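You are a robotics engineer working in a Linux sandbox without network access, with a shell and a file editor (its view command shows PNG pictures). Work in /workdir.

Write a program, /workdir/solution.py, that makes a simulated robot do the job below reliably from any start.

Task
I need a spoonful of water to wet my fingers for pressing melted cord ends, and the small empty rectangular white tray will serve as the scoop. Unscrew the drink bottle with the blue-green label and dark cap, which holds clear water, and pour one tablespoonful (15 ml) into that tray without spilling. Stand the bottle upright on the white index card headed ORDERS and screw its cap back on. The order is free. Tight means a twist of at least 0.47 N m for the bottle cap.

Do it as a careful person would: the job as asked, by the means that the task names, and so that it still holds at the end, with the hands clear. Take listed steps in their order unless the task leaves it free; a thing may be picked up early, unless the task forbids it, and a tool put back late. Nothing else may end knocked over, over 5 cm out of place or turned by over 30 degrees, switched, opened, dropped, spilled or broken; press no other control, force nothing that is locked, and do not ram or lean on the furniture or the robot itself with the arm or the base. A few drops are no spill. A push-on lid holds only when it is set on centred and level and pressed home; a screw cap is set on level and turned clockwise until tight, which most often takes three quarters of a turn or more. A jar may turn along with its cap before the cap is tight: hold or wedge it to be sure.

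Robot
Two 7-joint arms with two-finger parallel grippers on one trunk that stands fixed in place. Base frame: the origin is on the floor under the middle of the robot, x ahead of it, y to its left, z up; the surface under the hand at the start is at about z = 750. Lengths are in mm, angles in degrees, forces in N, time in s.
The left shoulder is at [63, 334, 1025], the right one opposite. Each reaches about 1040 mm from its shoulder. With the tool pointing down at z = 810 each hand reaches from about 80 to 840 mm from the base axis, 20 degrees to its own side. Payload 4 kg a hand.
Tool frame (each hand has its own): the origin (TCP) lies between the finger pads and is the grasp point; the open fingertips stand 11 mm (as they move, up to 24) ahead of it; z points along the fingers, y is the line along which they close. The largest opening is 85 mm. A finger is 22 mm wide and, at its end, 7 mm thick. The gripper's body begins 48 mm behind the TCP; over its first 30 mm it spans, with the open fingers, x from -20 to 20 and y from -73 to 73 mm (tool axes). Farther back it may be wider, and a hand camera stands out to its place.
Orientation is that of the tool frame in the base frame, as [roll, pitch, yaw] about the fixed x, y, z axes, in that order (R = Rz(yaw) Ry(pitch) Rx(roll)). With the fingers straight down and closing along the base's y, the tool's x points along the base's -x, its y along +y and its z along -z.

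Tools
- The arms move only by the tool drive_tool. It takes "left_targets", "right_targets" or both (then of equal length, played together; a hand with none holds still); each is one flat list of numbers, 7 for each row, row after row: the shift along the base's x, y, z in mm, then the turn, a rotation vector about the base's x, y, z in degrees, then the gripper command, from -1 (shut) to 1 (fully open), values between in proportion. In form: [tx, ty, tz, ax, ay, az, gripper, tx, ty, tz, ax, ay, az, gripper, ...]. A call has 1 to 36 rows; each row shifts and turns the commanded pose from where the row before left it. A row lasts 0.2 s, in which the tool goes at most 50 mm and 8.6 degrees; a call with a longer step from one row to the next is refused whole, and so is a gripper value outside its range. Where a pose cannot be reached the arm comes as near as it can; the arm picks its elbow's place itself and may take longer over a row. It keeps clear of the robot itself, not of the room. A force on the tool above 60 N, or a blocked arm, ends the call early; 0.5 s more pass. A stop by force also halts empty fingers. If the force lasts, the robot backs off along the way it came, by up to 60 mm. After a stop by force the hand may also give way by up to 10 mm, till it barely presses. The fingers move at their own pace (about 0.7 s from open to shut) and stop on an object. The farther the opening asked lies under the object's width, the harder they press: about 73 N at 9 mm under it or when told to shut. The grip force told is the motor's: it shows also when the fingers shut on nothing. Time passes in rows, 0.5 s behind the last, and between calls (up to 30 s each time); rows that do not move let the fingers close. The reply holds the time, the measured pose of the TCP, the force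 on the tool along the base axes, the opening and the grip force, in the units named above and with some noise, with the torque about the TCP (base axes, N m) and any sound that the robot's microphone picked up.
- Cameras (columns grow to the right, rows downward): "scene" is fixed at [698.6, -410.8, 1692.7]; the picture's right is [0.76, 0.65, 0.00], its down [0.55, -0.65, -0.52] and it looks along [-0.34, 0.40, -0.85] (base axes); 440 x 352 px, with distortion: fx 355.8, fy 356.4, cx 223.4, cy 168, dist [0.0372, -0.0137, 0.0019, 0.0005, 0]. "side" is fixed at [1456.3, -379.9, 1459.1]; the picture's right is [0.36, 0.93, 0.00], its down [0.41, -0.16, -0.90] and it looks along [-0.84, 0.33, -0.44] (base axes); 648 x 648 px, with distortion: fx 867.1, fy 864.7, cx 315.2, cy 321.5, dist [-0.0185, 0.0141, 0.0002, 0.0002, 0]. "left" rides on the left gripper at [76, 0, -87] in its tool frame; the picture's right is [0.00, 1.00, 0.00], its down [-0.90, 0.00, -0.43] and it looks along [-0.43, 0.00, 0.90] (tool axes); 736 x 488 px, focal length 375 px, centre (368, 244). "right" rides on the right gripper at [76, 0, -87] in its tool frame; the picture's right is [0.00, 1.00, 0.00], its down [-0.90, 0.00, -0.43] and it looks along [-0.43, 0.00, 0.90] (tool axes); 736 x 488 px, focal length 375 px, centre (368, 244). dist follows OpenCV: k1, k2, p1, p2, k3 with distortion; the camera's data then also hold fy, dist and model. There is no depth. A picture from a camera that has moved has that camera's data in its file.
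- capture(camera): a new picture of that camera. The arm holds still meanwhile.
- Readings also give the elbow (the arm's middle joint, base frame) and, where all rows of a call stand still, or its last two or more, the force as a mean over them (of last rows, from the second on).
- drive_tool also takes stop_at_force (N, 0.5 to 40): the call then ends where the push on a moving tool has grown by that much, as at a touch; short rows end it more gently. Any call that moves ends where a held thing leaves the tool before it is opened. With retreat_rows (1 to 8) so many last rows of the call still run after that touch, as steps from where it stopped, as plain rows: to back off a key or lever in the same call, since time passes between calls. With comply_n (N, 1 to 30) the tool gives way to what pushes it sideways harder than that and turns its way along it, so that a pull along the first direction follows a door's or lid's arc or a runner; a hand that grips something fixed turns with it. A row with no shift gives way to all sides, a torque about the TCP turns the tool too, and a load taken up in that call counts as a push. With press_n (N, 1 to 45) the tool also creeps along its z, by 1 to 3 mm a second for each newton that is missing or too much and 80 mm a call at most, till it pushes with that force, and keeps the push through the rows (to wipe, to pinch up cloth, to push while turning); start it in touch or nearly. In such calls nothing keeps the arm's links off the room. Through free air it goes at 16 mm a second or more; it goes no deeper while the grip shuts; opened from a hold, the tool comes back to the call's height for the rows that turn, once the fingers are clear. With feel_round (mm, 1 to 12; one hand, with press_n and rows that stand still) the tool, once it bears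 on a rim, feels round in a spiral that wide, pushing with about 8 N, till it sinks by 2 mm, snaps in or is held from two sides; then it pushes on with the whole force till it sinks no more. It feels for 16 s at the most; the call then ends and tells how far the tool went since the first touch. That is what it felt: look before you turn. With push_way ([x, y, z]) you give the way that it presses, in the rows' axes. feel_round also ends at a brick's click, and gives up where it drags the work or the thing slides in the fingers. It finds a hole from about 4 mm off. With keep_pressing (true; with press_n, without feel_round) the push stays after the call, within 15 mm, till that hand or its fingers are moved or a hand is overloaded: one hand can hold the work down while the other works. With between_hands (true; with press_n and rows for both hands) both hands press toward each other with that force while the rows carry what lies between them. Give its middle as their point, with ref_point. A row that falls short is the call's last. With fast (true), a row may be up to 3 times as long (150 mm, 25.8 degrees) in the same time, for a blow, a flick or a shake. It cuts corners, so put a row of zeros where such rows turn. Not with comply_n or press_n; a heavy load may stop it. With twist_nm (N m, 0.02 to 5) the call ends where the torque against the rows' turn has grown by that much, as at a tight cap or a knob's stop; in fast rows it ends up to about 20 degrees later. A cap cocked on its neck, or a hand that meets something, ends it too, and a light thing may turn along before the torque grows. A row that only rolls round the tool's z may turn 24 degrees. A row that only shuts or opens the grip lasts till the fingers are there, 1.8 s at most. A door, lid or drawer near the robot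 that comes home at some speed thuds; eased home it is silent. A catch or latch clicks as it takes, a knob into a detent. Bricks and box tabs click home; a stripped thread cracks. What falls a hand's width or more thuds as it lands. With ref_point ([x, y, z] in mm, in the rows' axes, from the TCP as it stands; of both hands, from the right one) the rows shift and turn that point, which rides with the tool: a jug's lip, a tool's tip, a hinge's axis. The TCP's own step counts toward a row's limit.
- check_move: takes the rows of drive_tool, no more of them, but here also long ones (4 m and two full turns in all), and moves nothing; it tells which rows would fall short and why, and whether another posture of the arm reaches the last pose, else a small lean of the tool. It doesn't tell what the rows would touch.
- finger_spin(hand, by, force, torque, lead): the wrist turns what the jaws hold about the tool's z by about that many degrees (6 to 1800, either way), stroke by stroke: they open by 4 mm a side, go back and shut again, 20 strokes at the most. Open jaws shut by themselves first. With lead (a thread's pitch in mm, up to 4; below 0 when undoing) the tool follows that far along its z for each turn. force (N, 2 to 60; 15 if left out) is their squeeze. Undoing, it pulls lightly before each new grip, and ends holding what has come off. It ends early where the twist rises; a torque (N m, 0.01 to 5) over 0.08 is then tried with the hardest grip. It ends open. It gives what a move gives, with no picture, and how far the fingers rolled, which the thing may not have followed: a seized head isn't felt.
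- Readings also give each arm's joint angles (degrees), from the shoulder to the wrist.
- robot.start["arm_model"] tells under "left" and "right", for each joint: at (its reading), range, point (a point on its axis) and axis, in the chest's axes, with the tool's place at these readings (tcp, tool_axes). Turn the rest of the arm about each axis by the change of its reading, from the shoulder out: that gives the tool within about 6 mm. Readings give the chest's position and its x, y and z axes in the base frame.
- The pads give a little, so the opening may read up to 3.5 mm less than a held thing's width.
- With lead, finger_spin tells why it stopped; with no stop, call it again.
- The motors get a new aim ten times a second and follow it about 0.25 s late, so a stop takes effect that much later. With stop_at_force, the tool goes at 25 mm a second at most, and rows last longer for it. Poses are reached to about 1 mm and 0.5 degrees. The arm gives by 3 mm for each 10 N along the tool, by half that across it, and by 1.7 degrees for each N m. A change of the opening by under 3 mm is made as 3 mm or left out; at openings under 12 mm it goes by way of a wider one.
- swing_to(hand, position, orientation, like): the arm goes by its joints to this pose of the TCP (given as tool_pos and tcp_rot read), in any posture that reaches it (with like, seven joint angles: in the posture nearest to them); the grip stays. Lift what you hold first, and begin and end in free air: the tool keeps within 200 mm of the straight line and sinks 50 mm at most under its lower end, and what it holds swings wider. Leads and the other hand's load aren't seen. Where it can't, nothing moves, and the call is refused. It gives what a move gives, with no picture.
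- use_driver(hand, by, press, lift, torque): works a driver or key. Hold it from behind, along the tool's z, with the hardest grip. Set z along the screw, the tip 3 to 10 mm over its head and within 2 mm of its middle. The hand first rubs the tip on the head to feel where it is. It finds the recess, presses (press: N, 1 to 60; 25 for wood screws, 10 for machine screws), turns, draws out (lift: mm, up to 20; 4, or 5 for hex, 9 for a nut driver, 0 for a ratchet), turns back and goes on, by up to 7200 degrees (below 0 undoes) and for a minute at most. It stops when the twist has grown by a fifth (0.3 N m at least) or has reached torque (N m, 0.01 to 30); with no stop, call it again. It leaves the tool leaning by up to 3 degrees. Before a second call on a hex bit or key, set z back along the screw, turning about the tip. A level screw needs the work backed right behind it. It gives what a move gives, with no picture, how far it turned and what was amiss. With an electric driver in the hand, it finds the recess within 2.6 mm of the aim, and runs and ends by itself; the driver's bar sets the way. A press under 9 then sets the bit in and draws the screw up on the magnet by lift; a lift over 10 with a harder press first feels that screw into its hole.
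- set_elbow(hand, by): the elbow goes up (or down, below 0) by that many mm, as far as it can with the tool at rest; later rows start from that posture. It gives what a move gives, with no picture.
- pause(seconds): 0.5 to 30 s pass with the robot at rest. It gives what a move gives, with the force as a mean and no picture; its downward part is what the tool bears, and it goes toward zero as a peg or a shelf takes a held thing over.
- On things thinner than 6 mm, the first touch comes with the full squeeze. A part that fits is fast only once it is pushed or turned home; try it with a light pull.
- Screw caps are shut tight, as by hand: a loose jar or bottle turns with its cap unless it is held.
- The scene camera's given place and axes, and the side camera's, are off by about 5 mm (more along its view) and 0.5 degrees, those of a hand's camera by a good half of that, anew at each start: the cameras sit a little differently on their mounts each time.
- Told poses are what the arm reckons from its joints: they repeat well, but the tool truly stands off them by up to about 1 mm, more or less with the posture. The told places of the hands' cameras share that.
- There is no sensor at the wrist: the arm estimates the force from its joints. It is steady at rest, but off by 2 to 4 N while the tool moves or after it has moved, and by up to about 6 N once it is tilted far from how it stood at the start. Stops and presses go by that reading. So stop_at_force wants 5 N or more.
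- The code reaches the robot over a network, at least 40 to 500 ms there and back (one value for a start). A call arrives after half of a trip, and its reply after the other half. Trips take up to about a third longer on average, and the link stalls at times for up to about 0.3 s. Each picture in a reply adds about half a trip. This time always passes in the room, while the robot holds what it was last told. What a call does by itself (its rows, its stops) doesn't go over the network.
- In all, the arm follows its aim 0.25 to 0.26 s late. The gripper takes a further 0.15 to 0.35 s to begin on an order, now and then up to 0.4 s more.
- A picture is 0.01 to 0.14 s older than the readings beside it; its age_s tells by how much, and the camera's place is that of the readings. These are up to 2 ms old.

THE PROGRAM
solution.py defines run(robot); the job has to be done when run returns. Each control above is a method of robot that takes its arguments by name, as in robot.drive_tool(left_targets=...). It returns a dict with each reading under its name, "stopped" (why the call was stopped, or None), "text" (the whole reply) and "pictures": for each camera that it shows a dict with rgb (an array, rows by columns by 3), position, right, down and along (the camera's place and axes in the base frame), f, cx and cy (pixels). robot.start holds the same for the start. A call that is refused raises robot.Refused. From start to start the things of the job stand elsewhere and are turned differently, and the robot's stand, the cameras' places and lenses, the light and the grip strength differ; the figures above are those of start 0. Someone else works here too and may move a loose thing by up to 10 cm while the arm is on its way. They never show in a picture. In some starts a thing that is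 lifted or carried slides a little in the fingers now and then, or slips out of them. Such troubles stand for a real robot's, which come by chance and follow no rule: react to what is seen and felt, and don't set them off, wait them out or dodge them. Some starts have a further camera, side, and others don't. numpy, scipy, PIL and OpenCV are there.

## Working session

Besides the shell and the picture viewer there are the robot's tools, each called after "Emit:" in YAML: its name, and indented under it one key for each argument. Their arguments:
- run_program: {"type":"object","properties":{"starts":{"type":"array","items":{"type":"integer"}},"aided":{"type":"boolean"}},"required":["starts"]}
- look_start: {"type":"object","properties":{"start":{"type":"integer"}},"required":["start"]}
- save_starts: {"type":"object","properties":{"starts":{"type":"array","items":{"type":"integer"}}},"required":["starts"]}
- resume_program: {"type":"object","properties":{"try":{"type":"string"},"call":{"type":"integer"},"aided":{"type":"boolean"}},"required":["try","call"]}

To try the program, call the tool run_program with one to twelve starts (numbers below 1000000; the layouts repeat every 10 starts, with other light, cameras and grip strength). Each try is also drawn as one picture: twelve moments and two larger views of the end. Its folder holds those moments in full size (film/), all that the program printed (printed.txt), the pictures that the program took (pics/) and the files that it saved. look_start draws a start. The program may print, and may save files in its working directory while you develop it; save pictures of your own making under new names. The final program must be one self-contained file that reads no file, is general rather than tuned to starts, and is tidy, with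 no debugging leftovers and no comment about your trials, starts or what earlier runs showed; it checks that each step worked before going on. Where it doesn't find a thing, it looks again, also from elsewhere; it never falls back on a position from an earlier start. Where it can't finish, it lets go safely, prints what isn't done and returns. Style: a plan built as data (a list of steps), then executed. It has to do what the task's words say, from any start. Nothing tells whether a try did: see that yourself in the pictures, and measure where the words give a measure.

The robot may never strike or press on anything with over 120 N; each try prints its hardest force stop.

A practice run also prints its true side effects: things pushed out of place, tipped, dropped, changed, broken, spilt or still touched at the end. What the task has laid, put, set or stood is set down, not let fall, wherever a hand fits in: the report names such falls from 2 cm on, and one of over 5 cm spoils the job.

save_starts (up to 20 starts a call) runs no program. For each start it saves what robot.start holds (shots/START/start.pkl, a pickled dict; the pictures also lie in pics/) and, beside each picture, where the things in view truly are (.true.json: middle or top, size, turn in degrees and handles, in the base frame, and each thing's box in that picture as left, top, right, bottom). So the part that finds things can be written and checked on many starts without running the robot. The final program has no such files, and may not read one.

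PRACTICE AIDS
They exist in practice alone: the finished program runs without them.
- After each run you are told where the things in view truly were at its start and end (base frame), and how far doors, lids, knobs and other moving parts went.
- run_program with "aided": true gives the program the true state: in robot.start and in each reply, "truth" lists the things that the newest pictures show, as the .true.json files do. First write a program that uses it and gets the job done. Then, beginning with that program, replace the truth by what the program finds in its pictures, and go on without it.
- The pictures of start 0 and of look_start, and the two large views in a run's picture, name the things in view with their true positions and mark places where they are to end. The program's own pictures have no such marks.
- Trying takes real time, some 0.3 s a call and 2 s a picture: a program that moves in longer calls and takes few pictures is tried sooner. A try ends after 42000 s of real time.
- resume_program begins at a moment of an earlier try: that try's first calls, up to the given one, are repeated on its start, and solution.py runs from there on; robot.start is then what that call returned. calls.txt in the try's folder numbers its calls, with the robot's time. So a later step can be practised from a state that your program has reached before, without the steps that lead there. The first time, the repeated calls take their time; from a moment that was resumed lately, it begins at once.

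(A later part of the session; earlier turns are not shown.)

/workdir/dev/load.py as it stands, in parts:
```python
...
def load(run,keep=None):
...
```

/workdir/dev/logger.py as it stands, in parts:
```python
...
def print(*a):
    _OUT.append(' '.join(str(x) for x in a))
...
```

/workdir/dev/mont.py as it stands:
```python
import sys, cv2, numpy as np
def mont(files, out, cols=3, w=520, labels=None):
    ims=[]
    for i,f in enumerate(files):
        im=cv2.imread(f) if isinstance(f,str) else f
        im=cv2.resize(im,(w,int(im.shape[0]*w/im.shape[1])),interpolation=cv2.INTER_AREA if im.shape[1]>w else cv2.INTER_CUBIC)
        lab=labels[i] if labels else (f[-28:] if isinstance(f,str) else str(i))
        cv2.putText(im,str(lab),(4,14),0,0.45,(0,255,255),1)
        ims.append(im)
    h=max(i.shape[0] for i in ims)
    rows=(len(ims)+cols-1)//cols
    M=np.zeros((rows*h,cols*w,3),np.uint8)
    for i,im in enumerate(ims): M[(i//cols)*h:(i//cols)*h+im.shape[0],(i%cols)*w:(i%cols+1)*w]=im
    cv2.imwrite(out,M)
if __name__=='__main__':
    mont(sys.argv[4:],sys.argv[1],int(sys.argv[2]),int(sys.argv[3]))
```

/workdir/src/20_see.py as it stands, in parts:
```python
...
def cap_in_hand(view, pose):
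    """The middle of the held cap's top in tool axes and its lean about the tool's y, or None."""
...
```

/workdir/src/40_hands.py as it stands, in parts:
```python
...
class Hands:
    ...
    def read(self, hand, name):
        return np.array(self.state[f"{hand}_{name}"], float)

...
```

```bash
cd /workdir && cat src/30_arm.py; cat dev/calls.py dev/load.py dev/cap_exp.py dev/trace.py dev/logger.py; cat runs/014_start77/out.txt
```

```text
# ---------------------------------------------------------------- arms and their paths

GRIP_HEIGHT, GRIP_PITCH, STAND_OFF, SWING_RISE = 80.0, 8.0, 160.0, 240.0
CARRY_HEIGHT, POUR_HEIGHT, HAND_CLEARANCE = 30.0, 24.0, 11.0

# Balls round the hand and wrist, in tool axes: x, y, z, radius.
HAND_BALLS = np.array([[0, 44, 2, 13], [0, -44, 2, 13], [0, 56, -45, 18], [0, -56, -45, 18],
                       [0, 45, -85, 24], [0, -45, -85, 24], [0, 0, -100, 45], [-42, 0, -118, 24],
                       [78, 0, -92, 26], [62, 28, -165, 24], [62, -28, -165, 24],
                       [0, 0, -165, 48], [0, 0, -235, 46], [0, 0, -310, 58]], float)


class ArmModel:
    """The kinematics of one arm, from the description given at the start."""

    def __init__(self, told, chest):
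        self.rest = np.array(told["at"])
        self.axis = np.array(told["axis"]) / np.linalg.norm(told["axis"], axis=1)[:, None]
        self.point = np.array(told["point"]) + chest
        self.low, self.high = np.array(told["range"]).T
        self.tcp = np.array(told["tcp"]) + chest
        self.tool = Rotation.from_matrix(np.array(told["tool_axes"]).T).as_matrix()

    def facing(self, place):
        return azimuth_of(place[:2] - self.point[0, :2])

    def stretch(self, place):
        return np.linalg.norm(place[:2] - self.point[0, :2])

    def forward(self, joints):
        axes, shift, points, directions = np.eye(3), np.zeros(3), [], []
        for axis, point, change in zip(self.axis, self.point, joints - self.rest):
            points.append(axes @ point + shift)
            directions.append(axes @ axis)
            axes = axes @ turn(axis * change)
            shift = points[-1] - axes @ point
        return axes @ self.tcp + shift, axes @ self.tool, np.array(points), np.array(directions)

    def solve(self, pose, joints, rounds=40):
        """Joint angles near the given ones that reach pose, or None."""
        joints = np.array(joints, float)
        for _ in range(rounds):
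            position, axes, points, directions = self.forward(joints)
            miss = np.append((pose[0] - position) / 300, cv2.Rodrigues(pose[1] @ axes.T)[0])
            slopes = np.vstack([np.cross(directions, position - points).T / 300, directions.T])
            inverse = slopes.T @ np.linalg.inv(slopes @ slopes.T + 1e-4 * np.eye(6))
            away = -0.25 * ((2 * joints - self.low - self.high) / (self.high - self.low)) ** 7
            change = inverse @ miss + away - inverse @ (slopes @ away)
            change /= max(1.0, abs(change).max() / 0.4)
            joints = np.clip(joints + np.degrees(change), self.low, self.high)
            if abs(change).max() < 0.01 and np.linalg.norm(miss) < 0.01:
                break
        return joints if np.linalg.norm(miss) < 0.01 else None

    def ease(self, joints):
        """How much room a posture leaves: degrees to the nearest stop, less for a low elbow."""
        elbow = self.forward(joints)[2][3]
        return min(np.min(joints - self.low), np.min(self.high - joints), (elbow[2] - TABLE - 200) / 4)

    def posture(self, pose):
        """The easiest elbow-up joint angles for pose, or None."""
        wrist = pose[0] - 310 * pose[1][:, 2] - self.point[1]
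        facing = azimuth_of(wrist) * self.axis[0, 2]
        wrists = ((0, 70),) if pose[1][2, 2] < -0.7 else ((80, -50), (0, -50), (-80, -50))
        found = [self.solve(pose, [facing, 40, 0, 100, twist, bend, roll])
                 for twist, bend in wrists for roll in (0, -100, 100)]
        return max((q for q in found if q is not None and q[1] > -60), key=self.ease, default=None)

    def track(self, poses, joints):
        """The least ease along a path, or -1 where it cannot be followed."""
        least = self.ease(joints)
        for pose in poses:
            joints = self.solve(pose, joints, 12)
            if joints is None:
                return -1.0
            least = min(least, self.ease(joints))
        return least


def hand_balls(pose):
    return np.column_stack([pose[0] + HAND_BALLS[:, :3] @ pose[1].T, HAND_BALLS[:, 3]])


def room_between(balls, others):
    gaps = np.linalg.norm(balls[:, None, :3] - others[:, :3], axis=-1) - balls[:, None, 3] - others[:, 3]
    return gaps.min()


def room_from_clutter(balls, clutter):
    """The least gap from balls to the table or to the clutter, taken as posts 95 mm high."""
    above = balls[:, 2] - TABLE
    across = np.linalg.norm(balls[:, None, :2] - clutter, axis=-1).min(axis=1, initial=1e3)
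    return min(np.min(above - balls[:, 3]) + 20, np.min(np.hypot(across, np.maximum(above - 95, 0)) - balls[:, 3]))


def side_grip(bottle, azimuth, back=0.0, raised=0.0):
    return at_height(bottle, GRIP_HEIGHT + raised) - heading(azimuth) * back, tool_axes(azimuth, GRIP_PITCH)


def from_above(place, height, azimuth):
    return at_height(place, height), tool_axes(azimuth, 90)


def looking_at(place, level, height, azimuth, slant=10.0):
    """A pose whose camera, at height, sees what is at that level clear of the fingers, slanting along azimuth."""
    axes = tool_axes(azimuth, 80 - slant)
    camera = at_height(place, height) - np.tan(np.radians(slant)) * (height - level) * heading(azimuth)
    return camera - axes @ CAMERA_IN_TOOL, axes


def smooth(count):
    return (1 - np.cos(np.linspace(0, np.pi, count + 1)[1:])) / 2


def blend(start, end, shares):
    spin = turn_between(start[1], end[1])
    return [(start[0] + (end[0] - start[0]) * s, turn(spin * s) @ start[1]) for s in shares]


def plan_grip(arm, bottle, clutter):
    """The azimuth from which the left hand takes the bottle, and its posture high above the stand-off."""
    options = []
    for azimuth in range(-110, -10, 10):
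        poses = [side_grip(bottle, azimuth, back) for back in (STAND_OFF, STAND_OFF / 2, 0)]
        low = arm.posture(poses[0])
        joints = None if low is None else arm.solve(side_grip(bottle, azimuth, STAND_OFF, SWING_RISE), low)
        if joints is not None:
            room = min(room_from_clutter(hand_balls(pose), clutter) for pose in poses)
            score = min(arm.track(poses, joints), 22) + 2 * min(room, 25) - 0.1 * abs(azimuth + 75)
            options.append((score, azimuth, joints))
    if not options:
        raise Failed("the bottle is out of the left hand's reach")
    return max(options, key=lambda option: option[0])[1:]


class Pour:
    """The poses of the hand that carries the bottle from where it stands and tips it over the tray.
    The mouth points along toward; the bottle is turned by spin about its own axis on the way."""

    def __init__(self, grip, foot, tray, toward, spin):
        self.grip, self.foot, self.toward, self.spin = grip, foot, toward, spin
        self.target = at_height(tray, 0) - 10 * heading(toward)
        self.height = POUR_HEIGHT
        balls = hand_balls(self.pose(90))
        self.height += max(0.0, TABLE + HAND_CLEARANCE - np.min(balls[:, 2] - balls[:, 3]))

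    def bottle(self, tilt, share=1.0):
        """The bottle's foot and turn at a tilt, with that share of the way to the tray behind it."""
        way, rad = heading(self.toward), np.radians(tilt)
        lean = turn(np.cross(UP, way) * tilt)
        low = CARRY_HEIGHT + (self.height - CARRY_HEIGHT) * share
        foot = self.target - lean @ (BOTTLE_HEIGHT * UP + MOUTH_RADIUS * way)
        middle = (1 - share) * self.foot + share * (foot + GRIP_HEIGHT * lean[:, 2])
        foot = middle - GRIP_HEIGHT * lean[:, 2]
        foot[2] = TABLE + low + BOTTLE_RADIUS * np.sin(rad) - 150 * min(np.cos(rad), 0)
        return foot, lean @ turn(UP * self.spin * share)

    def pose(self, tilt, share=1.0):
        foot, lean = self.bottle(tilt, share)
        return foot + lean @ (self.grip[0] - self.foot), lean @ self.grip[1]

    def approach(self, tilt, count):
        return [self.pose(tilt * s, min(1.0, s * 1.15)) for s in smooth(count)]

    def balls(self, tilt, share=1.0):
        foot, lean = self.bottle(tilt, share)
        body = [[*(foot + lean[:, 2] * h), r] for h, r in ((25, 40), (75, 38), (130, 38), (165, 30), (190, 22))]
        return np.vstack([hand_balls(self.pose(tilt, share)), body])


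def watch_poses(tray, toward):
    """Poses from which the right hand's camera looks down into the tray from before the bottle's mouth."""
    for swerve in (0, -20, 20):
        for side in (90, -90):
            azimuth = toward + swerve + side
            camera = at_height(tray, 225) + 120 * heading(toward + swerve) + 50 * heading(azimuth)
            axes = tool_axes(azimuth, 90)
            yield camera - axes @ CAMERA_IN_TOOL, axes


def plan_pours(arms, joints, grip, foot, tray, clutter):
    """Ways to pour, the best first, each with the right hand's pose for watching. A hand that lies
    across the way of pouring is preferred: with one finger over the other, a slip hardly tips the bottle."""
    options = []
    for toward in range(-195, 46, 15):
        watches = [(pose, arms["right"].posture(pose)) for pose in watch_poses(tray, toward)
                   if np.cos(np.radians(azimuth_of(pose[1][:, 0]))) > -0.75]
        watches = [(pose, q) for pose, q in watches if q is not None]
        for aside in (-66, -50, -35, 35, 50, 66):
            spin = (toward + aside - azimuth_of(grip[1][:, 2]) + 180) % 360 - 180
            if abs(spin) > 80 or not watches:
                continue
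            pour = Pour(grip, foot, tray, toward, spin)
            swept = np.vstack([pour.balls(92 * s, min(1.0, 1.15 * s)) for s in np.linspace(0, 1, 6)])
            room = room_from_clutter(swept, clutter)
            ease = arms["left"].track(pour.approach(93, 7), joints)
            for k, (watch, q) in enumerate(watches):
                apart = room_between(hand_balls(watch), swept)
                score = (min(ease, 25) + 2 * min(room, 30) + 0.5 * min(apart, 70) + 0.5 * min(arms["right"].ease(q), 30)
                         - 0.08 * abs(spin) + 0.6 * abs(aside) - 0.5 * k)
                if ease > 3 and apart > 25:
                    options.append((score, pour, watch))
    options.sort(key=lambda option: -option[0])
    return [option[1:] for option in options]


import pickle,sys,glob,numpy as np
d=glob.glob('/workdir/runs/%s'%sys.argv[1])[0]
C=pickle.load(open(d+'/calls.pkl','rb')); a,b=int(sys.argv[2]),int(sys.argv[3])
for n,name,k,o in C:
    if not a<=n<=b: continue
    h='left' if 'left_targets' in k or k.get('hand')=='left' or k.get('camera')=='left' else 'right'
    s='%d %s %s'%(n,name[:7],h[0])
    if h+'_targets' in k:
        r=np.reshape(k[h+'_targets'],(-1,7)); s+=' rows %d sum %s'%(len(r),r[:,:6].sum(0).round().astype(int))
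    if h+'_tool_pos' in o: s+=' t%.0f %s %s w%.1f/%.0f F%s'%(o['t'],np.round(o[h+'_tool_pos'],1),np.round(o[h+'_tcp_rot']).astype(int),o[h+'_width'],o[h+'_gripper_force'],np.round(o[h+'_wrist_force']).astype(int))
    if len(sys.argv)>4 and h+'_joint angles' in o: s+=' q%s'%np.round(o[h+'_joint angles']).astype(int)
    if o.get('stopped'): s+=' STOP '+o['stopped']
    extra=[l for l in o['text'].split('\n') if not l.startswith(('t:','left','right','chest','stopped','truth'))and l.strip()]
    if name!='capture' and extra: s+=' | '+' / '.join(extra)[:260]
    print(s)
import pickle,glob,sys,numpy as np
sys.path.insert(0,'/workdir/dev')
from mont import mont
for f in sorted(glob.glob('/workdir/src/[1-4]*.py')): exec(compile(open(f).read(),f,'exec'))
import os
def load(run,keep=None):
    d=glob.glob('/workdir/runs/%s'%run)[0]
    L=[p for f in sorted(glob.glob(d+'/log*.pkl')) for p in pickle.load(open(f,'rb'))]
    for p in L:
        if np.ndim(p['rgb'])<3: p['rgb']=cv2.imdecode(p['rgb'],1)
    f=d+'/err.pkl'
    if os.path.exists(f): E=pickle.load(open(f,'rb'))
    else:
        E=mounting_errors([(p['cam'],View(p)) for p in L[:8]]); pickle.dump(E,open(f,'wb'))
    if keep: L=[p for p in L if keep(p)]
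    for p in L:
        p['v']=View(p,E[p['cam']])
        p['pose']={h:(np.array(p['read'][h+'_tool_pos']),Rotation.from_euler('xyz',p['read'][h+'_tcp_rot'],True).as_matrix()) for h in HANDS}
    try:
        C={n:o for n,_,_,o in pickle.load(open(d+'/calls.pkl','rb'))}
        for p in L:
            T={}
            for t in C.get(p['n'],p['read']).get('truth',[]):
                if 'centre' in t and t['centre'][0]<800: T.setdefault(t['name'],t)
            p['T']=T
    except Exception as e: print(e)
    return L
def draw(v,pts,im,s=1,col=(0,0,255),org=(0,0)):
    for q in v.project(pts): cv2.circle(im,tuple(np.round(((q-org+0.5)*s-0.5)*8).astype(int)),6,col,-1,cv2.LINE_AA,3)

def _exp(self):
    H=self.hands
    for k in range(5):
        self.way=None; self.watch_tray(); print('cap',cap_in_hand(H.look('right'),H.pose('right')))
        self.locate("right", "neck", lambda view: find_neck(view, self.bottle, self.azimuth, H.read("left", "width")),self.bottle, CAP_TOP)
    for k in range(4):
        self.pour=self.watch_tray(); g=H.look('left'); ok=self.tip(H.line("left", self.pour.pose(0, 0), 10)) and self.tip([self.pour.pose(0,s) for s in 0.5*np.sin(np.linspace(0,2*np.pi,60))**2])
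        print('side carry',ok,slid_in_fingers(g,H.look('left'))); self.stand_bottle()
PLAN[4]=('exp',_exp,Job.unscrew)

_slid=slid_in_fingers
def slid_in_fingers(before,now):
    def pattern(view):
        grey = view.log.mean(axis=-1)
        return np.clip(cv2.GaussianBlur(grey, (0, 0), 1.5) - cv2.GaussianBlur(grey, (0, 0), 5), -0.1, 0.1)
    old, new, reach, o = pattern(before), pattern(now), 35, []
    for top in (200, 330):
        fit = cv2.matchTemplate(new[top - reach:top + 115 + reach, 290:450], old[top:top + 115, 300:440], cv2.TM_CCOEFF_NORMED)
        o.append('%d/%.2f'%(np.argmax(fit.max(axis=1)) - reach,fit.max()))
    r=_slid(before,now); print('  slid',r,*o); return r
_saw,_gauge,_sipped=Flow.saw,Flow.gauge,Flow.sipped
def _saw2(self,share): _saw(self,share); print('  saw %.2f seen %.1f poured %.1f'%(share,self.seen,self.poured))
def _gauge2(self,a,st): p=self.poured; _gauge(self,a,st); print('GAUGE %.1f (reckoned %.1f) steady %s onset off %.2f'%(a,p,st,self.onsets[np.argmax(self.belief)]-self.onsets[250]))
def _sipped2(self,t): _sipped(self,t); print('  sip %.2f exp %.1f'%(t,self.totals[np.argmax(self.belief)]))
Flow.saw,Flow.gauge,Flow.sipped=_saw2,_gauge2,_sipped2
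_ci=Job.close_in
def _ci2(self): r=_ci(self); print('water',np.round(self.water,1) if self.water is not None else None); return r
Job.close_in=_ci2

import pickle as _pk, builtins as _bi, traceback as _tb
_LOG=[]; _TAG=['']; _OUT=[]
def mark(t): _TAG[0]=t
def print(*a):
    _OUT.append(' '.join(str(x) for x in a))
class _Proxy:
    def __init__(s,r): s._r=r; s.start=r.start; s.Refused=r.Refused; s.n=0; s.last=r.start; s.calls=[]
    def __getattr__(s,name):
        f=getattr(s._r,name)
        def g(**k):
            s.n+=1
            out=f(**k)
            if 'left_tool_pos' in out: s.last=out
            s.calls.append((s.n,name,k,{a:b for a,b in out.items() if a!='pictures'}))
            if name=='capture':
                c=k['camera']; p=dict(out['pictures'][c]); p.update(tag=_TAG[0],n=s.n,cam=c,read={a:b for a,b in s.last.items() if a not in('pictures','text','arm_model')}); _LOG.append(p)
            return out
        return g
_run=run
def run(robot):
    p=_Proxy(robot)
    for c in ('left','right'):
        if c in robot.start['pictures']:
            q=dict(robot.start['pictures'][c]); q.update(tag='start',n=0,cam=c,read={a:b for a,b in robot.start.items() if a not in('pictures','text')}); _LOG.append(q)
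    try: _run(p)
    except Exception: print(_tb.format_exc()[-900:]); _bi.print('EXC',_tb.format_exc()[-200:])
    finally:
        for q in _LOG: q['rgb']=cv2.imencode('.png',np.ascontiguousarray(q['rgb']))[1]
        for k in range(0,len(_LOG),30): _pk.dump(_LOG[k:k+30],open('log%03d.pkl'%k,'wb'))
        _pk.dump(p.calls,open('calls.pkl','wb')); open('out.txt','w').write('\n'.join(_OUT)+'\n')
def _tagged(name,f):
    def g(self,*a,**k):
        up=_TAG[0]; mark(name); r=f(self,*a,**k); H=self.hands; mark(up)
        if name in _TRACE: print('%s t=%.0f -> %s | bottle %s L %.1f/%.0f R %.1f/%.0f'%(name,H.state['t'],r if isinstance(r,(bool,np.bool_)) else '',None if self.bottle is None else np.round(self.bottle,1),H.read('left','width'),H.read('left','gripper_force'),H.read('right','width'),H.read('right','gripper_force')))
        return r
    return g
_TRACE=['close_in','squeeze','set_cap_on','reach_for_cap','watch_tray','carry','pour_round']
for _n in _TRACE: setattr(Job,_n,_tagged(_n,getattr(Job,_n)))
_TRACE+=[s.__name__ for _,s,_ in PLAN]
_W={s:_tagged(s.__name__,s) for _,s,_ in PLAN}; _W[None]=None
PLAN[:]=[(n,_W[s],_W[d]) for n,s,d in PLAN]
_spin=Hands.spin
def _spin2(self,hand,**k):
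    r=_spin(self,hand,**k); t=self.state['text']; print('spin',k['by'],r,'|',' '.join(t[t.find('fingers rolled'):].split()[2:5]),'z',self.pose(hand)[0][2]-TABLE); return r
Hands.spin=_spin2
survey t=51 ->  | bottle [540.5 139.9] L 85.3/0 R 85.3/0
squeeze t=108 -> True | bottle [540.4 140.7] L 65.6/27 R 85.3/0
water [183.1 184.6]
close_in t=108 -> True | bottle [540.4 140.7] L 65.6/27 R 85.3/0
take_bottle t=108 ->  | bottle [540.7 140.2] L 65.6/27 R 85.3/0
squeeze t=147 -> True | bottle [500.4  99.1] L 65.6/25 R 85.3/0
water [182. 184.]
close_in t=147 -> True | bottle [500.4  99.1] L 65.6/25 R 85.3/0
bring_within_reach t=150 ->  | bottle [501.8  98. ] L 65.6/25 R 85.3/0
reach_for_cap t=157 -> True | bottle [502.3  98.7] L 65.6/24 R 62.4/0
spin -720 it has come off its thread and is still held | -360.0 strokes: 3 z 220.20000000000005
unscrew t=188 ->  | bottle [502.3  98.7] L 64.8/18 R 40.8/57
watch_tray t=208 ->  | bottle [502.3  98.7] L 64.8/18 R 40.8/57
cap (array([-2.98494815, -0.39412573,  8.06597933]), np.float64(0.30853989733995224))
watch_tray t=227 ->  | bottle [502.3  98.7] L 64.8/18 R 40.8/58
cap (array([-1.16178981, -0.75269761,  7.6160158 ]), np.float64(-1.8432666537997129))
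watch_tray t=246 ->  | bottle [502.3  98.7] L 64.8/18 R 40.8/57
cap (array([-1.49535275, -0.85140787,  6.26157566]), np.float64(-2.114799103216492))
watch_tray t=265 ->  | bottle [502.3  98.7] L 64.8/18 R 40.5/55
cap (array([-2.84239189, -0.36208477,  3.94730304]), np.float64(-0.3484090711154506))
watch_tray t=284 ->  | bottle [502.3  98.7] L 64.8/18 R 40.5/55
cap (array([-2.85694591, -0.62552038,  0.75770138]), np.float64(0.0027194611029338154))
watch_tray t=303 ->  | bottle [502.3  98.7] L 64.8/18 R 40.5/53
  slid False 0/0.98 0/0.96
side carry True False
squeeze t=354 -> True | bottle [501.7  99. ] L 64.5/22 R 40.5/54
water [182.3 183.9]
close_in t=354 -> True | bottle [501.7  99. ] L 64.5/22 R 40.5/54
watch_tray t=354 ->  | bottle [501.7  99. ] L 64.5/22 R 40.5/54
  slid False 0/0.98 0/0.95
side carry True False
squeeze t=404 -> True | bottle [502.6  98.1] L 64.5/22 R 40.5/54
water [182.6 184.2]
close_in t=404 -> True | bottle [502.6  98.1] L 64.5/22 R 40.5/54
watch_tray t=404 ->  | bottle [502.6  98.1] L 64.5/22 R 40.5/54
  slid True 12/0.31 29/0.44
side carry True True
squeeze t=454 -> True | bottle [502.5  95.7] L 64.5/22 R 40.5/54
water [182.3 184.1]
close_in t=454 -> True | bottle [502.5  95.7] L 64.5/22 R 40.5/54
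watch_tray t=454 ->  | bottle [502.5  95.7] L 64.5/22 R 40.5/54
  slid True 22/0.59 14/0.55
side carry True True
squeeze t=508 -> True | bottle [503.4  92.6] L 64.5/22 R 40.5/54
water [182.6 184. ]
close_in t=508 -> True | bottle [503.4  92.6] L 64.5/22 R 40.5/54
_exp t=508 ->  | bottle [503.4  92.6] L 64.5/22 R 40.5/54
stand_bottle t=508 ->  | bottle [503.4  92.6] L 64.5/22 R 40.5/54
set_cap_on t=542 -> False | bottle [503.1  91.8] L 65.1/26 R 40.0/53
set_cap_on t=575 -> False | bottle [504.3  89.8] L 64.8/26 R 40.0/53
Not done: screw the cap on tight: the right hand did not get to [509.  87. 963.]: it fell short
Not done: stand the bottle on the card: an earlier step failed
Not done: clear the right hand: the right hand did not get to [ 511.   84. 1050.]: it fell short
clear_left_hand t=608 ->  | bottle [507.1  84.7] L 84.8/0 R 40.0/53
```

```bash
cd /workdir && python3 dev/calls.py 014_start77 0 1000 q | tail -48 | cut -c1-420; ls runs/014_start77 runs/014_start77/film
```

```text
209 drive_t l rows 2 sum [ 0  0 -3  1  0  0] t486 [447.6 245.9 829.7] [-178  -82  -72] w84.8/0 F[-1 -6 -1] q[-66  80 -40 119 128 -42 -12]
210 capture l
211 drive_t l rows 6 sum [ 22 -59   0   0   0   0] t489 [469.7 186.8 830. ] [-178  -82  -72] w84.8/0 F[-2 -6  0] q[-61  85 -47 121 119 -31  -6]
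212 capture l
213 drive_t l rows 4 sum [ 15 -43   0   0   0   0] t491 [484.7 144.2 829.4] [-178  -82  -72] w84.8/0 F[-3 -4  1] q[-57  91 -54 121 111 -22   0]
214 capture l
215 drive_t l rows 2 sum [-1  1  0  0  0  0] t493 [484.1 144.5 829.7] [-178  -82  -72] w84.8/0 F[-2 -5  2] q[-57  91 -54 121 111 -22   0]
216 drive_t l rows 3 sum [0 0 0 0 0 0] t494 [484.4 144.3 830.4] [-180  -82  -70] w84.8/0 F[-2 -6  0] q[-57  90 -54 121 111 -22   0]
217 drive_t l rows 3 sum [0 0 0 0 0 0] t496 [484.8 144.7 829.9] [-180  -82  -70] w84.8/0 F[-3 -6  0] q[-57  89 -53 120 112 -24  -1]
218 drive_t l rows 9 sum [ 18 -51   0   0   0   0] t498 [503.1  92.8 829.7] [-178  -82  -71] w84.8/0 F[-2 -5  0] q[-54 101 -65 120 100  -8  13]
219 drive_t l rows 3 sum [0 0 0 0 0 0] t500 [503.4  93.  830.1] [-180  -82  -70] w84.8/0 F[-2 -5  0] q[-54 101 -65 120  99  -7  13]
220 drive_t l rows 3 sum [0 0 0 0 0 0] t502 [503.5  93.1 829.9] [180 -82 -70] w84.8/0 F[-3 -4  0] q[-53  99 -63 119 101 -10  10]
221 drive_t l rows 3 sum [0 0 0 0 0 0] t503 [503.6  91.5 830. ] [-178  -82  -71] w84.8/0 F[-2 -4  1] q[-54 101 -65 120  99  -7  14]
222 drive_t l rows 4 sum [0 0 0 0 0 0] t505 [503.8  91.7 830.1] [-178  -82  -72] w68.9/4 F[-2 -4  2] q[-54 101 -65 120  99  -8  14]
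223 drive_t l rows 4 sum [0 0 0 0 0 0] t508 [503.7  91.7 830.5] [-177  -82  -72] w64.5/22 F[-3 -4  4] q[-54 101 -65 120  99  -8  14]
224 drive_t r rows 10 sum [  0   0 162   0   0   0] t511 [2.5840e+02 3.0000e-01 1.0486e+03] [-180    0   90] w40.5/54 F[1 2 1] q[67 11 11 94 -2 75 34]
225 drive_t r rows 12 sum [189  39   2  19  -8 -46] t514 [ 447.6   39.7 1049.9] [-180  -20   44] w40.0/53 F[-1  1  1] q[ 60  18  23  89 -10  55   9]
226 capture r
227 capture r
228 drive_t r rows 8 sum [ 58  55 -75 -14  14   0] t518 [505.2  93.4 975.5] [-180    0   43] w40.0/53 F[1 2 1] q[ 52  46  22  51 -16  85   8]
229 drive_t r rows 5 sum [  0   0 -15   0   0   0] t520 [505.6  94.2 960.7] [-180    0   43] w40.0/53 F[1 1 0] q[ 52  47  22  53 -16  82   8]
230 drive_t r rows 3 sum [0 0 2 0 0 0] t521 [505.4  94.1 962.4] [-180    0   44] w40.0/53 F[0 2 1] q[ 52  47  22  53 -16  83   9]
231 drive_t r rows 3 sum [0 0 0 0 0 0] t523 [506.1  93.4 962.2] [-180    0   44] w40.0/53 F[1 1 0] q[ 52  47  22  52 -16  84   9]
232 drive_t r rows 3 sum [0 0 0 0 0 0] t524 [505.1  94.3 963.7] [180   0  44] w40.0/53 F[1 2 0] q[ 52  47  22  52 -16  84   8]
233 drive_t r rows 3 sum [0 0 0 0 0 0] t542 [504.2  89.1 958.1] [-180   -1   44] w40.0/53 F[ 4  7 10] q[ 52  45  20  56 -14  80   9] | the right tool went since the first touch: [-1.1, -5.3, 0.7]
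234 drive_t r rows 6 sum [ 0  0 92  0  0  0] t544 [ 503.    83.9 1043. ] [180   0  44] w40.0/53 F[1 1 1] q[ 50  44  20  42 -14  96   7]
235 drive_t r rows 5 sum [-57 -51   2  13 -14   0] t546 [ 445.6   33.8 1045.6] [180 -19  44] w40.0/53 F[ 0  2 -1] q[58 18 20 89 -8 56  8]
236 capture r
237 capture r
238 drive_t r rows 9 sum [ 60  53 -75 -14  14   0] t550 [504.2  87.3 970.4] [180   1  44] w40.0/53 F[0 2 0] q[ 51  46  20  51 -14  85   8]
239 drive_t r rows 5 sum [  0   0 -15   0   0   0] t552 [504.4  88.5 959.5] [-180    1   44] w40.0/53 F[-1  4  6] q[ 51  46  20  53 -14  83   8]
240 drive_t r rows 3 sum [2 3 2 0 0 0] t554 [506.   90.1 959.4] [180   1  44] w40.0/53 F[-2  1  4] q[ 51  47  20  52 -14  84   8]
241 drive_t r rows 3 sum [ 0  1  2  1 -1  0] t555 [507.4  91.3 961.2] [180   0  43] w40.0/53 F[0 1 1] q[ 51  47  20  53 -14  83   8]
242 drive_t r rows 3 sum [-1  0  1  0  0  0] t557 [506.7  91.4 962.2] [-180    0   44] w40.0/53 F[0 0 1] q[ 51  46  20  53 -14  82   8]
243 drive_t r rows 3 sum [0 0 0 0 0 0] t575 [510.2  89.  958.3] [-179    0   46] w40.0/53 F[-4  8  6] q[ 49  46  17  54 -13  81  11] | the right tool went since the first touch: [3.6, -3.7, 0.3]
244 drive_t r rows 6 sum [ 0  0 92  0  0  0] t577 [ 513.9   82.6 1044.9] [180   0  46] w40.0/54 F[ 0  3 -1] q[ 48  46  17  38 -12  97   9]
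245 drive_t r rows 5 sum [-62 -52   2  13 -14  -3] t579 [ 451.6   30.2 1047.2] [179 -20  43] w40.0/52 F[-1  1  0] q[56 18 18 89 -7 54  7]
246 capture r
247 capture r
248 drive_t r rows 8 sum [ 61  50 -74 -14  15   0] t583 [510.6  81.8 978.9] [180   0  43] w40.0/53 F[-6 -1 11] q[ 50  46  18  51 -13  85   8]
249 drive_t r rows 5 sum [  0   0 -15   0   0   0] t585 [510.6  84.1 978.2] [-179   -1   44] w40.0/53 F[-7 -1 28] q[ 49  45  18  52 -13  84   8]
250 drive_t r rows 5 sum [ 0  0 72  0  0  0] t586 [ 513.    81.  1029.3] [179   0  43] w40.0/53 F[ 1  1 -1] q[ 49  45  18  42 -12  94   6]
251 drive_t l rows 9 sum [  0   0 -13   0   0   0] t588 [503.3  92.9 830.5] [-179  -83  -70] w64.5/23 F[-3 -6  0] q[-53 100 -64 119 100 -10  12] STOP stopped in row 4 (left hand): the force on the tool changed by as much as was asked; the commanded pose now lies on the row's line, as far along as the tool got
252 drive_t l rows 4 sum [0 0 0 0 0 0] t590 [503.5  91.5 830.8] [179 -82 -69] w84.8/0 F[-4 -6  0] q[-53 101 -65 120  99  -8  13]
253 drive_t l rows 14 sum [-52 142   0   0   0   0] t594 [451.8 234.3 830.4] [179 -82 -69] w84.8/0 F[-4 -4  1] q[-65  80 -41 119 126 -40 -12]
254 drive_t l rows 10 sum [  0   0 240   0   0   0] t597 [ 451.5  234.1 1070.2] [179 -82 -69] w84.8/0 F[-3 -5  1] q[-73  44 -58 123 119 -56 -40]
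255 swing_t l t606 [ 419.8  430.3 1130.1] [-180    0    0] w84.8/0 F[-4 -2  0] q[-21   8  -6  82   1  90  14]
256 drive_t l rows 2 sum [0 0 0 0 0 0] t608 [ 419.8  430.1 1130.3] [-180    0    0] w84.8/0 F[-3 -2 -1] q[-21   8  -6  82   1  90  15]
runs/014_start77:
calls.pkl
calls.txt
film
film.png
log000.pkl
log030.pkl
log060.pkl
out.txt
pics
printed.txt
solution.py

runs/014_start77/film:
00_0s.png
01_35s.png
02_67s.png
03_95s.png
04_122s.png
05_153s.png
06_210s.png
07_265s.png
08_338s.png
09_421s.png
10_499s.png
11_608s.png
```

```bash
cd /workdir && for s in 73 31 57; do echo == $s; grep -E "^cap|set_cap|Not done|slid|spin" runs/014_start$s/out.txt; done; cat > tmp/v77.py <<'E'
exec(open('/workdir/dev/load.py').read())
L=load('014_start77',lambda p:p['cam']=='right' and p['n']>=226)
ims=[]
for p in L:
    print(p['n'],cap_in_hand(p['v'],p['pose']['right']),[ (k,np.round(t['centre'],1)) for k,t in p['T'].items() if 'cap' in k or 'bottle' in k], p['pose']['right'][0])
    ims.append(p['rgb'][60:488,150:590])
im=np.vstack([np.hstack(ims[0::2]),np.hstack(ims[1::2])]); cv2.imwrite('/workdir/tmp/a.png',im[...,::-1])
E
python3 tmp/v77.py
```

```text
== 73
spin -720 it has come off its thread and is still held | -370.0 strokes: 3 z 220.70000000000005
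cap (array([-2.48317718,  0.55094385,  2.21732456]), np.float64(-0.4695624363378062))
cap (array([-2.79094209,  0.63328563, -0.90630443]), np.float64(-0.05775991121628621))
cap (array([ -2.66657852,   0.77201878, -20.08345565]), np.float64(0.025052256726334987))
cap None
cap None
  slid True 10/0.38 25/0.72
  slid False 0/1.00 0/0.96
  slid False 0/0.99 0/0.96
  slid False 2/0.29 2/0.09
Not done: screw the cap on tight: the cap is no longer in the right hand
Not done: stand the bottle on the card: an earlier step failed
== 31
spin -720 it has come off its thread and is still held | -360.0 strokes: 3 z 219.20000000000005
cap (array([-0.95145664, -0.87176588,  3.10119167]), np.float64(1.0136156821700175))
cap (array([-1.58047951, -1.05734941,  4.00246844]), np.float64(-2.0105960323654184))
cap (array([-1.77674426, -0.68293184, -3.13770449]), np.float64(0.20402127197155057))
cap (array([-1.73427118, -1.13915615, -3.25468273]), np.float64(0.11168118514496854))
cap (array([-2.02814731, -0.89139142, -6.70159351]), np.float64(-0.11744228112360683))
  slid False 0/0.99 0/0.96
  slid True 12/0.33 8/0.49
  slid True 5/0.36 15/0.43
  slid True 8/0.36 20/0.50
set_cap_on t=463 -> True | bottle [518.7  38.7] L 65.2/29 R 40.0/63
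spin 900 the twist at the wrist rose to the torque asked for | 260.0 strokes: 4 z 208.5
== 57
spin -720 it has come off its thread and is still held | -360.0 strokes: 3 z 220.20000000000005
cap (array([-0.68760552,  0.49199833,  6.93779936]), np.float64(-2.490623686109865))
cap (array([-1.56309204,  0.2303517 ,  7.20496953]), np.float64(-0.51995540503618))
cap (array([-1.48726242,  0.40851818,  6.848601  ]), np.float64(-0.6458318758771615))
cap (array([-0.14376689,  0.60711701,  6.10887096]), np.float64(-2.3512018883293297))
cap (array([-1.2986904 ,  0.56798223,  1.81374172]), np.float64(-1.2222334664001608))
  slid False 0/1.00 0/0.99
  slid False 0/0.99 0/0.97
  slid True 16/0.51 35/0.49
  slid False 0/0.99 0/0.98
set_cap_on t=461 -> True | bottle [499.3  85.2] L 64.8/30 R 40.4/68
spin 900 the twist at the wrist rose to the torque asked for | 270.0 strokes: 4 z 209.5
226 (array([ -3.20594412,  -0.40260068, -12.09750894]), np.float64(-0.08289360066067605)) [('sports drink bottle', array([503.,  92., 852.])), ('bottle cap', array([ 444.,   37., 1056.]))] [ 447.6   39.7 1049.9]
227 (array([ -3.11592742,  -0.37965904, -12.27098557]), np.float64(0.05494374207263615)) [('sports drink bottle', array([503.,  92., 852.])), ('bottle cap', array([ 444.,   37., 1056.]))] [ 447.6   39.7 1049.9]
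236 (array([ -3.03083809,  -0.06061701, -12.49460018]), np.float64(0.06624663287343047)) [('sports drink bottle', array([503.,  92., 853.])), ('bottle cap', array([ 442.,   31., 1052.]))] [ 445.6   33.8 1045.6]
237 (array([ -3.02284937,  -0.12149209, -12.50234073]), np.float64(-0.05770968740864024)) [('sports drink bottle', array([503.,  92., 853.])), ('bottle cap', array([ 442.,   31., 1052.]))] [ 445.6   33.8 1045.6]
246 (array([ -3.23274657,   0.18032356, -11.89126215]), np.float64(-0.09653037997265672)) [('sports drink bottle', array([504.,  91., 854.])), ('bottle cap', array([ 449.,   28., 1053.]))] [ 451.6   30.2 1047.2]
247 (array([ -3.1422173 ,   0.09904193, -11.85347576]), np.float64(-0.04977368640752555)) [('sports drink bottle', array([504.,  91., 854.])), ('bottle cap', array([ 449.,   28., 1053.]))] [ 451.6   30.2 1047.2]
```

View /workdir/tmp/a.png

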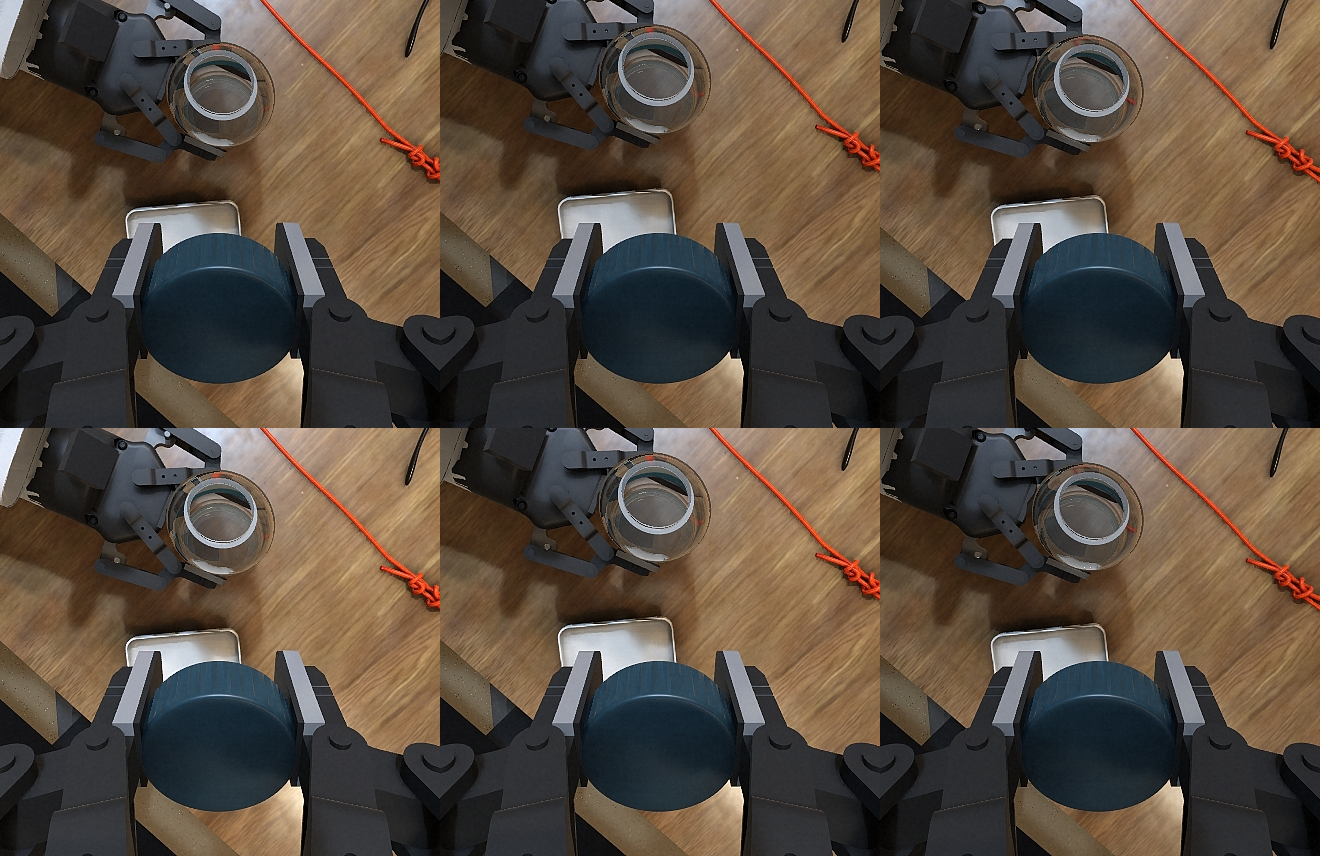

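```bash
cd /workdir && cat runs/014_start73/printed.txt | cut -c1-600; python3 dev/calls.py 014_start73 0 1000 | grep " r " | tail -16 | cut -c1-260; python3 - <<'E'
import json,glob,numpy as np
seen={}
for s in range(10):
    for f in glob.glob(f'/workdir/shots/{s}/**/*.true.json',recursive=True):
        d=json.load(open(f)); T=d if isinstance(d,list) else d.get('things',d.get('truth',d))
        for t in T:
            if 'centre' in t: seen[(s,t['name'],tuple(np.round(np.array(t['centre'][:2])/5)))]=t
for s in range(10):
    print(s,[(n[:14],[int(x) for x in t['centre'][:2]],[int(x) for x in t.get('size',[])]) for (a,n,_),t in seen.items() if a==s and t['centre'][0]<720 and t['centre'][1]<0 and t['centre'][2]>740 and 'cap' not in n])
E
```

```text
89 drive_t r rows 9 sum [   0    0 -162    0    0    0] t248 [ 189.7 -203.3  887. ] [ 180    0 -110] w40.4/68 F[0 1 0]
93 drive_t r rows 10 sum [  0   0 162   0   0   0] t252 [ 189.9 -203.6 1049. ] [ 180    0 -110] w40.4/68 F[-2 -1 -2]
94 drive_t r rows 31 sum [236 140   2 -16 -21 144] t258 [ 425.   -63.8 1051.3] [-180  -20   36] w40.8/67 F[1 0 0]
97 drive_t r rows 10 sum [-136 -206   21   -9   18  -21] t261 [ 289.9 -270.4 1071.2] [180   0  14] w40.8/67 F[ 1  4 -2]
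99 drive_t r rows 26 sum [-100   66  -23    0    0 -124] t269 [ 189.7 -203.  1048.5] [ 180    0 -110] w40.8/66 F[-1  1 -1]
100 drive_t r rows 9 sum [   0    0 -162    0    0    0] t271 [ 190.  -203.4  886.5] [ 180    0 -110] w40.8/66 F[ 1  2 -1]
201 drive_t r rows 10 sum [  0   0 162   0   0   0] t441 [ 189.5 -203.1 1048.4] [ 180    0 -110] w44.8/57 F[ 0  1 -1]
202 drive_t r rows 30 sum [232 120   2 -16 -21 142] t448 [ 423.   -83.1 1049.8] [180 -20  34] w44.8/57 F[-1  3 -1]
205 drive_t r rows 10 sum [  66 -226   -2   -6   19  -31] t450 [ 485.  -298.  1047.9] [-180   -1    4] w0.0/38 F[ 1  0 -1] STOP stopped in row 8 (right hand): the held thing left the tool; the commanded pose is now the measured one | heard: thud
206 swing_t r t458 [ 490.  -309.8 1049.7] [-180    0    3] w0.0/59 F[0 2 2]
207 drive_t r rows 2 sum [0 0 0 0 0 0] t459 [ 490.2 -309.8 1050.4] [180   0   3] w0.0/58 F[-1  2  1]
208 drive_t r rows 15 sum [   0    0 -255    0    0    0] t462 [ 489.9 -309.8  795.1] [180   0   3] w0.0/58 F[-1  2  0]
209 drive_t r rows 27 sum [  0   0 -40   0   0   0] t466 [ 489.5 -309.9  773.8] [180   0   3] w0.0/59 F[-1  2 -1] STOP stopped in row 18 (right hand): the force on the tool changed by as much as was asked; the commanded pose now lies on the row's line, as far 
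210 drive_t r rows 4 sum [0 0 0 0 0 0] t468 [ 489.7 -309.9  773.7] [180   0   3] w62.4/0 F[-2  1 -1]
211 drive_t r rows 16 sum [  0   0 276   0   0   0] t472 [ 489.5 -310.3 1050.3] [180   0   3] w62.4/0 F[ 0  2 -1]
212 drive_t r rows 6 sum [-70 -90  80   0   0  -3] t474 [ 420.  -400.8 1130. ] [180   0   0] w62.4/0 F[0 1 0]
0 [('sports drink b', [522, -91], [74, 74, 204]), ('bead tray', [499, -247], [120, 85, 18])]
1 [('bead tray', [332, -115], [120, 85, 18])]
2 [('bead tray', [423, -96], [120, 85, 18]), ('right sunglass', [711, -144], [])]
3 [('sports drink b', [490, -19], [74, 74, 204]), ('bead tray', [295, -270], [120, 85, 18]), ('right sunglass', [711, -144], []), ('left sunglasse', [696, -24], [])]
4 [('sports drink b', [532, -56], [74, 74, 204]), ('bead tray', [515, -226], [120, 85, 18])]
5 [('sports drink b', [511, -101], [74, 74, 204]), ('bead tray', [468, -304], [120, 85, 18])]
6 [('bead tray', [282, -16], [120, 85, 18])]
7 []
8 [('sports drink b', [542, -49], [74, 74, 204]), ('bead tray', [333, -198], [120, 85, 18])]
9 [('bead tray', [474, -124], [120, 85, 18])]
```

```bash
cd /workdir; python3 - <<'E'
import pickle,glob,numpy as np
# cap slide per carried distance, all runs; and jumps of untouched things
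for d in sorted(glob.glob('/workdir/runs/01[0-4]_*'))+sorted(glob.glob('/workdir/runs/00[89]_*')):
    try: C=pickle.load(open(d+'/calls.pkl','rb'))
    except Exception: continue
    last={}; out=[]
    for n,name,k,o in C:
        for t in o.get('truth',[]) or []:
            if 'centre' in t and t['centre'][0]<800 and t['name'] in('bead tray','sports drink bottle') or 'card' in t['name'] and 'centre' in t and t['centre'][0]<800:
                c=np.array(t['centre']); nm=t['name']
                if nm in last and np.linalg.norm(c[:2]-last[nm][:2])>15 and 'bottle' not in nm: out.append((n,nm,last[nm].round().tolist(),c.round().tolist()))
                if nm in last and np.linalg.norm(c[:2]-last[nm][:2])>15 and 'bottle' in nm and n<40: out.append((n,nm,last[nm].round().tolist(),c.round().tolist()))
                last[nm]=c
    th=[(n,o['stopped'][:60] if o.get('stopped') else '') for n,name,k,o in C if 'thud' in o.get('text','') or 'left the tool' in (o.get('stopped') or '')]
    print(d[-11:],len(C),out[:3],th[:3])
E
```

```text
010_start60 137 [] [(34, 'stopped in row 4 (left hand): the held thing left the tool; ')]
010_start61 147 [] []
010_start62 136 [] []
010_start63 154 [] []
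010_start64 142 [] []
010_start65 142 [] []
010_start66 149 [] [(39, 'stopped in row 4 (left hand): the held thing left the tool; '), (88, 'stopped in row 4 (left hand): the held thing left the tool; ')]
010_start67 148 [(147, 'bead tray', [378.0, 26.0, 784.0], [449.0, -37.0, 865.0])] []
010_start68 132 [] []
010_start69 144 [(143, 'bead tray', [474.0, -123.0, 784.0], [543.0, -147.0, 882.0])] []
011_start70 297 [(296, 'bead tray', [500.0, -248.0, 784.0], [532.0, -314.0, 881.0])] []
011_start71 171 [(170, 'bead tray', [333.0, -115.0, 784.0], [245.0, -82.0, 864.0])] [(34, 'stopped in row 4 (left hand): the held thing left the tool; '), (118, 'stopped in row 4 (left hand): the held thing left the tool; ')]
011_start73 199 [] []
011_start75 263 [(262, 'bead tray', [469.0, -306.0, 784.0], [485.0, -376.0, 882.0])] []
011_start76 159 [] [(159, 'stopped in row 7 (right hand): the held thing left the tool;')]
011_start77 294 [(293, 'bead tray', [379.0, 25.0, 784.0], [450.0, -37.0, 865.0])] []
012_start51 198 [(27, 'sports drink bottle', [520.0, 50.0, 870.0], [449.0, 341.0, 870.0]), (31, 'sports drink bottle', [450.0, 341.0, 854.0], [449.0, 324.0, 856.0])] []
012_start73 198 [(29, 'sports drink bottle', [490.0, -20.0, 870.0], [478.0, 9.0, 852.0])] [(29, 'stopped in row 7 (left hand): the held thing left the tool; ')]
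012_start77 195 [(28, 'sports drink bottle', [540.0, 141.0, 870.0], [460.0, 341.0, 856.0]), (34, 'sports drink bottle', [462.0, 332.0, 856.0], [471.0, 312.0, 852.0])] [(28, 'stopped in row 14 (left hand): the held thing left the tool;'), (100, 'stopped in row 9 (left hand): the held thing left the tool; '), (118, 'stopped in row 5 (left hand): the held thing left the tool; ')]
013_start51 444 [(24, 'sports drink bottle', [520.0, 50.0, 864.0], [451.0, 341.0, 863.0]), (35, 'sports drink bottle', [451.0, 341.0, 866.0], [471.0, 206.0, 866.0])] []
013_start77 446 [(24, 'sports drink bottle', [540.0, 141.0, 864.0], [417.0, 443.0, 864.0]), (35, 'sports drink bottle', [417.0, 442.0, 866.0], [436.0, 307.0, 865.0]), (335, 'index card', [415.0, 443.0, 751.0], [428.0, 390.0, 752.0])] []
014_start31 245 [] []
014_start57 273 [] []
014_start73 218 [] [(205, 'stopped in row 8 (right hand): the held thing left the tool;')]
014_start77 256 [] []
008_start40 63 [] []
008_start41 65 [] []
008_start43 65 [] []
008_start45 62 [] []
008_start46 188 [(187, 'bead tray', [280.0, -16.0, 784.0], [375.0, -11.0, 864.0])] []
009_start50 183 [] [(183, 'stopped in row 6 (right hand): the held thing left the tool;')]
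009_start51 195 [(191, 'bead tray', [332.0, -115.0, 759.0], [350.0, -213.0, 759.0])] []
009_start52 196 [(195, 'bead tray', [423.0, -96.0, 785.0], [460.0, -158.0, 882.0])] []
009_start53 200 [] []
009_start54 176 [(175, 'bead tray', [516.0, -227.0, 784.0], [588.0, -293.0, 866.0])] []
009_start55 169 [(168, 'bead tray', [469.0, -305.0, 784.0], [485.0, -374.0, 882.0])] [(38, 'stopped in row 4 (left hand): the held thing left the tool; ')]
009_start57 166 [(39, 'sports drink bottle', [541.0, 140.0, 881.0], [499.0, 100.0, 881.0]), (165, 'bead tray', [378.0, 26.0, 784.0], [449.0, -36.0, 865.0])] []
009_start58 164 [(163, 'bead tray', [333.0, -198.0, 784.0], [341.0, -270.0, 881.0])] []
009_start59 196 [(195, 'bead tray', [474.0, -124.0, 784.0], [503.0, -133.0, 761.0])] [(195, 'stopped in row 11 (right hand): the held thing left the tool')]
```

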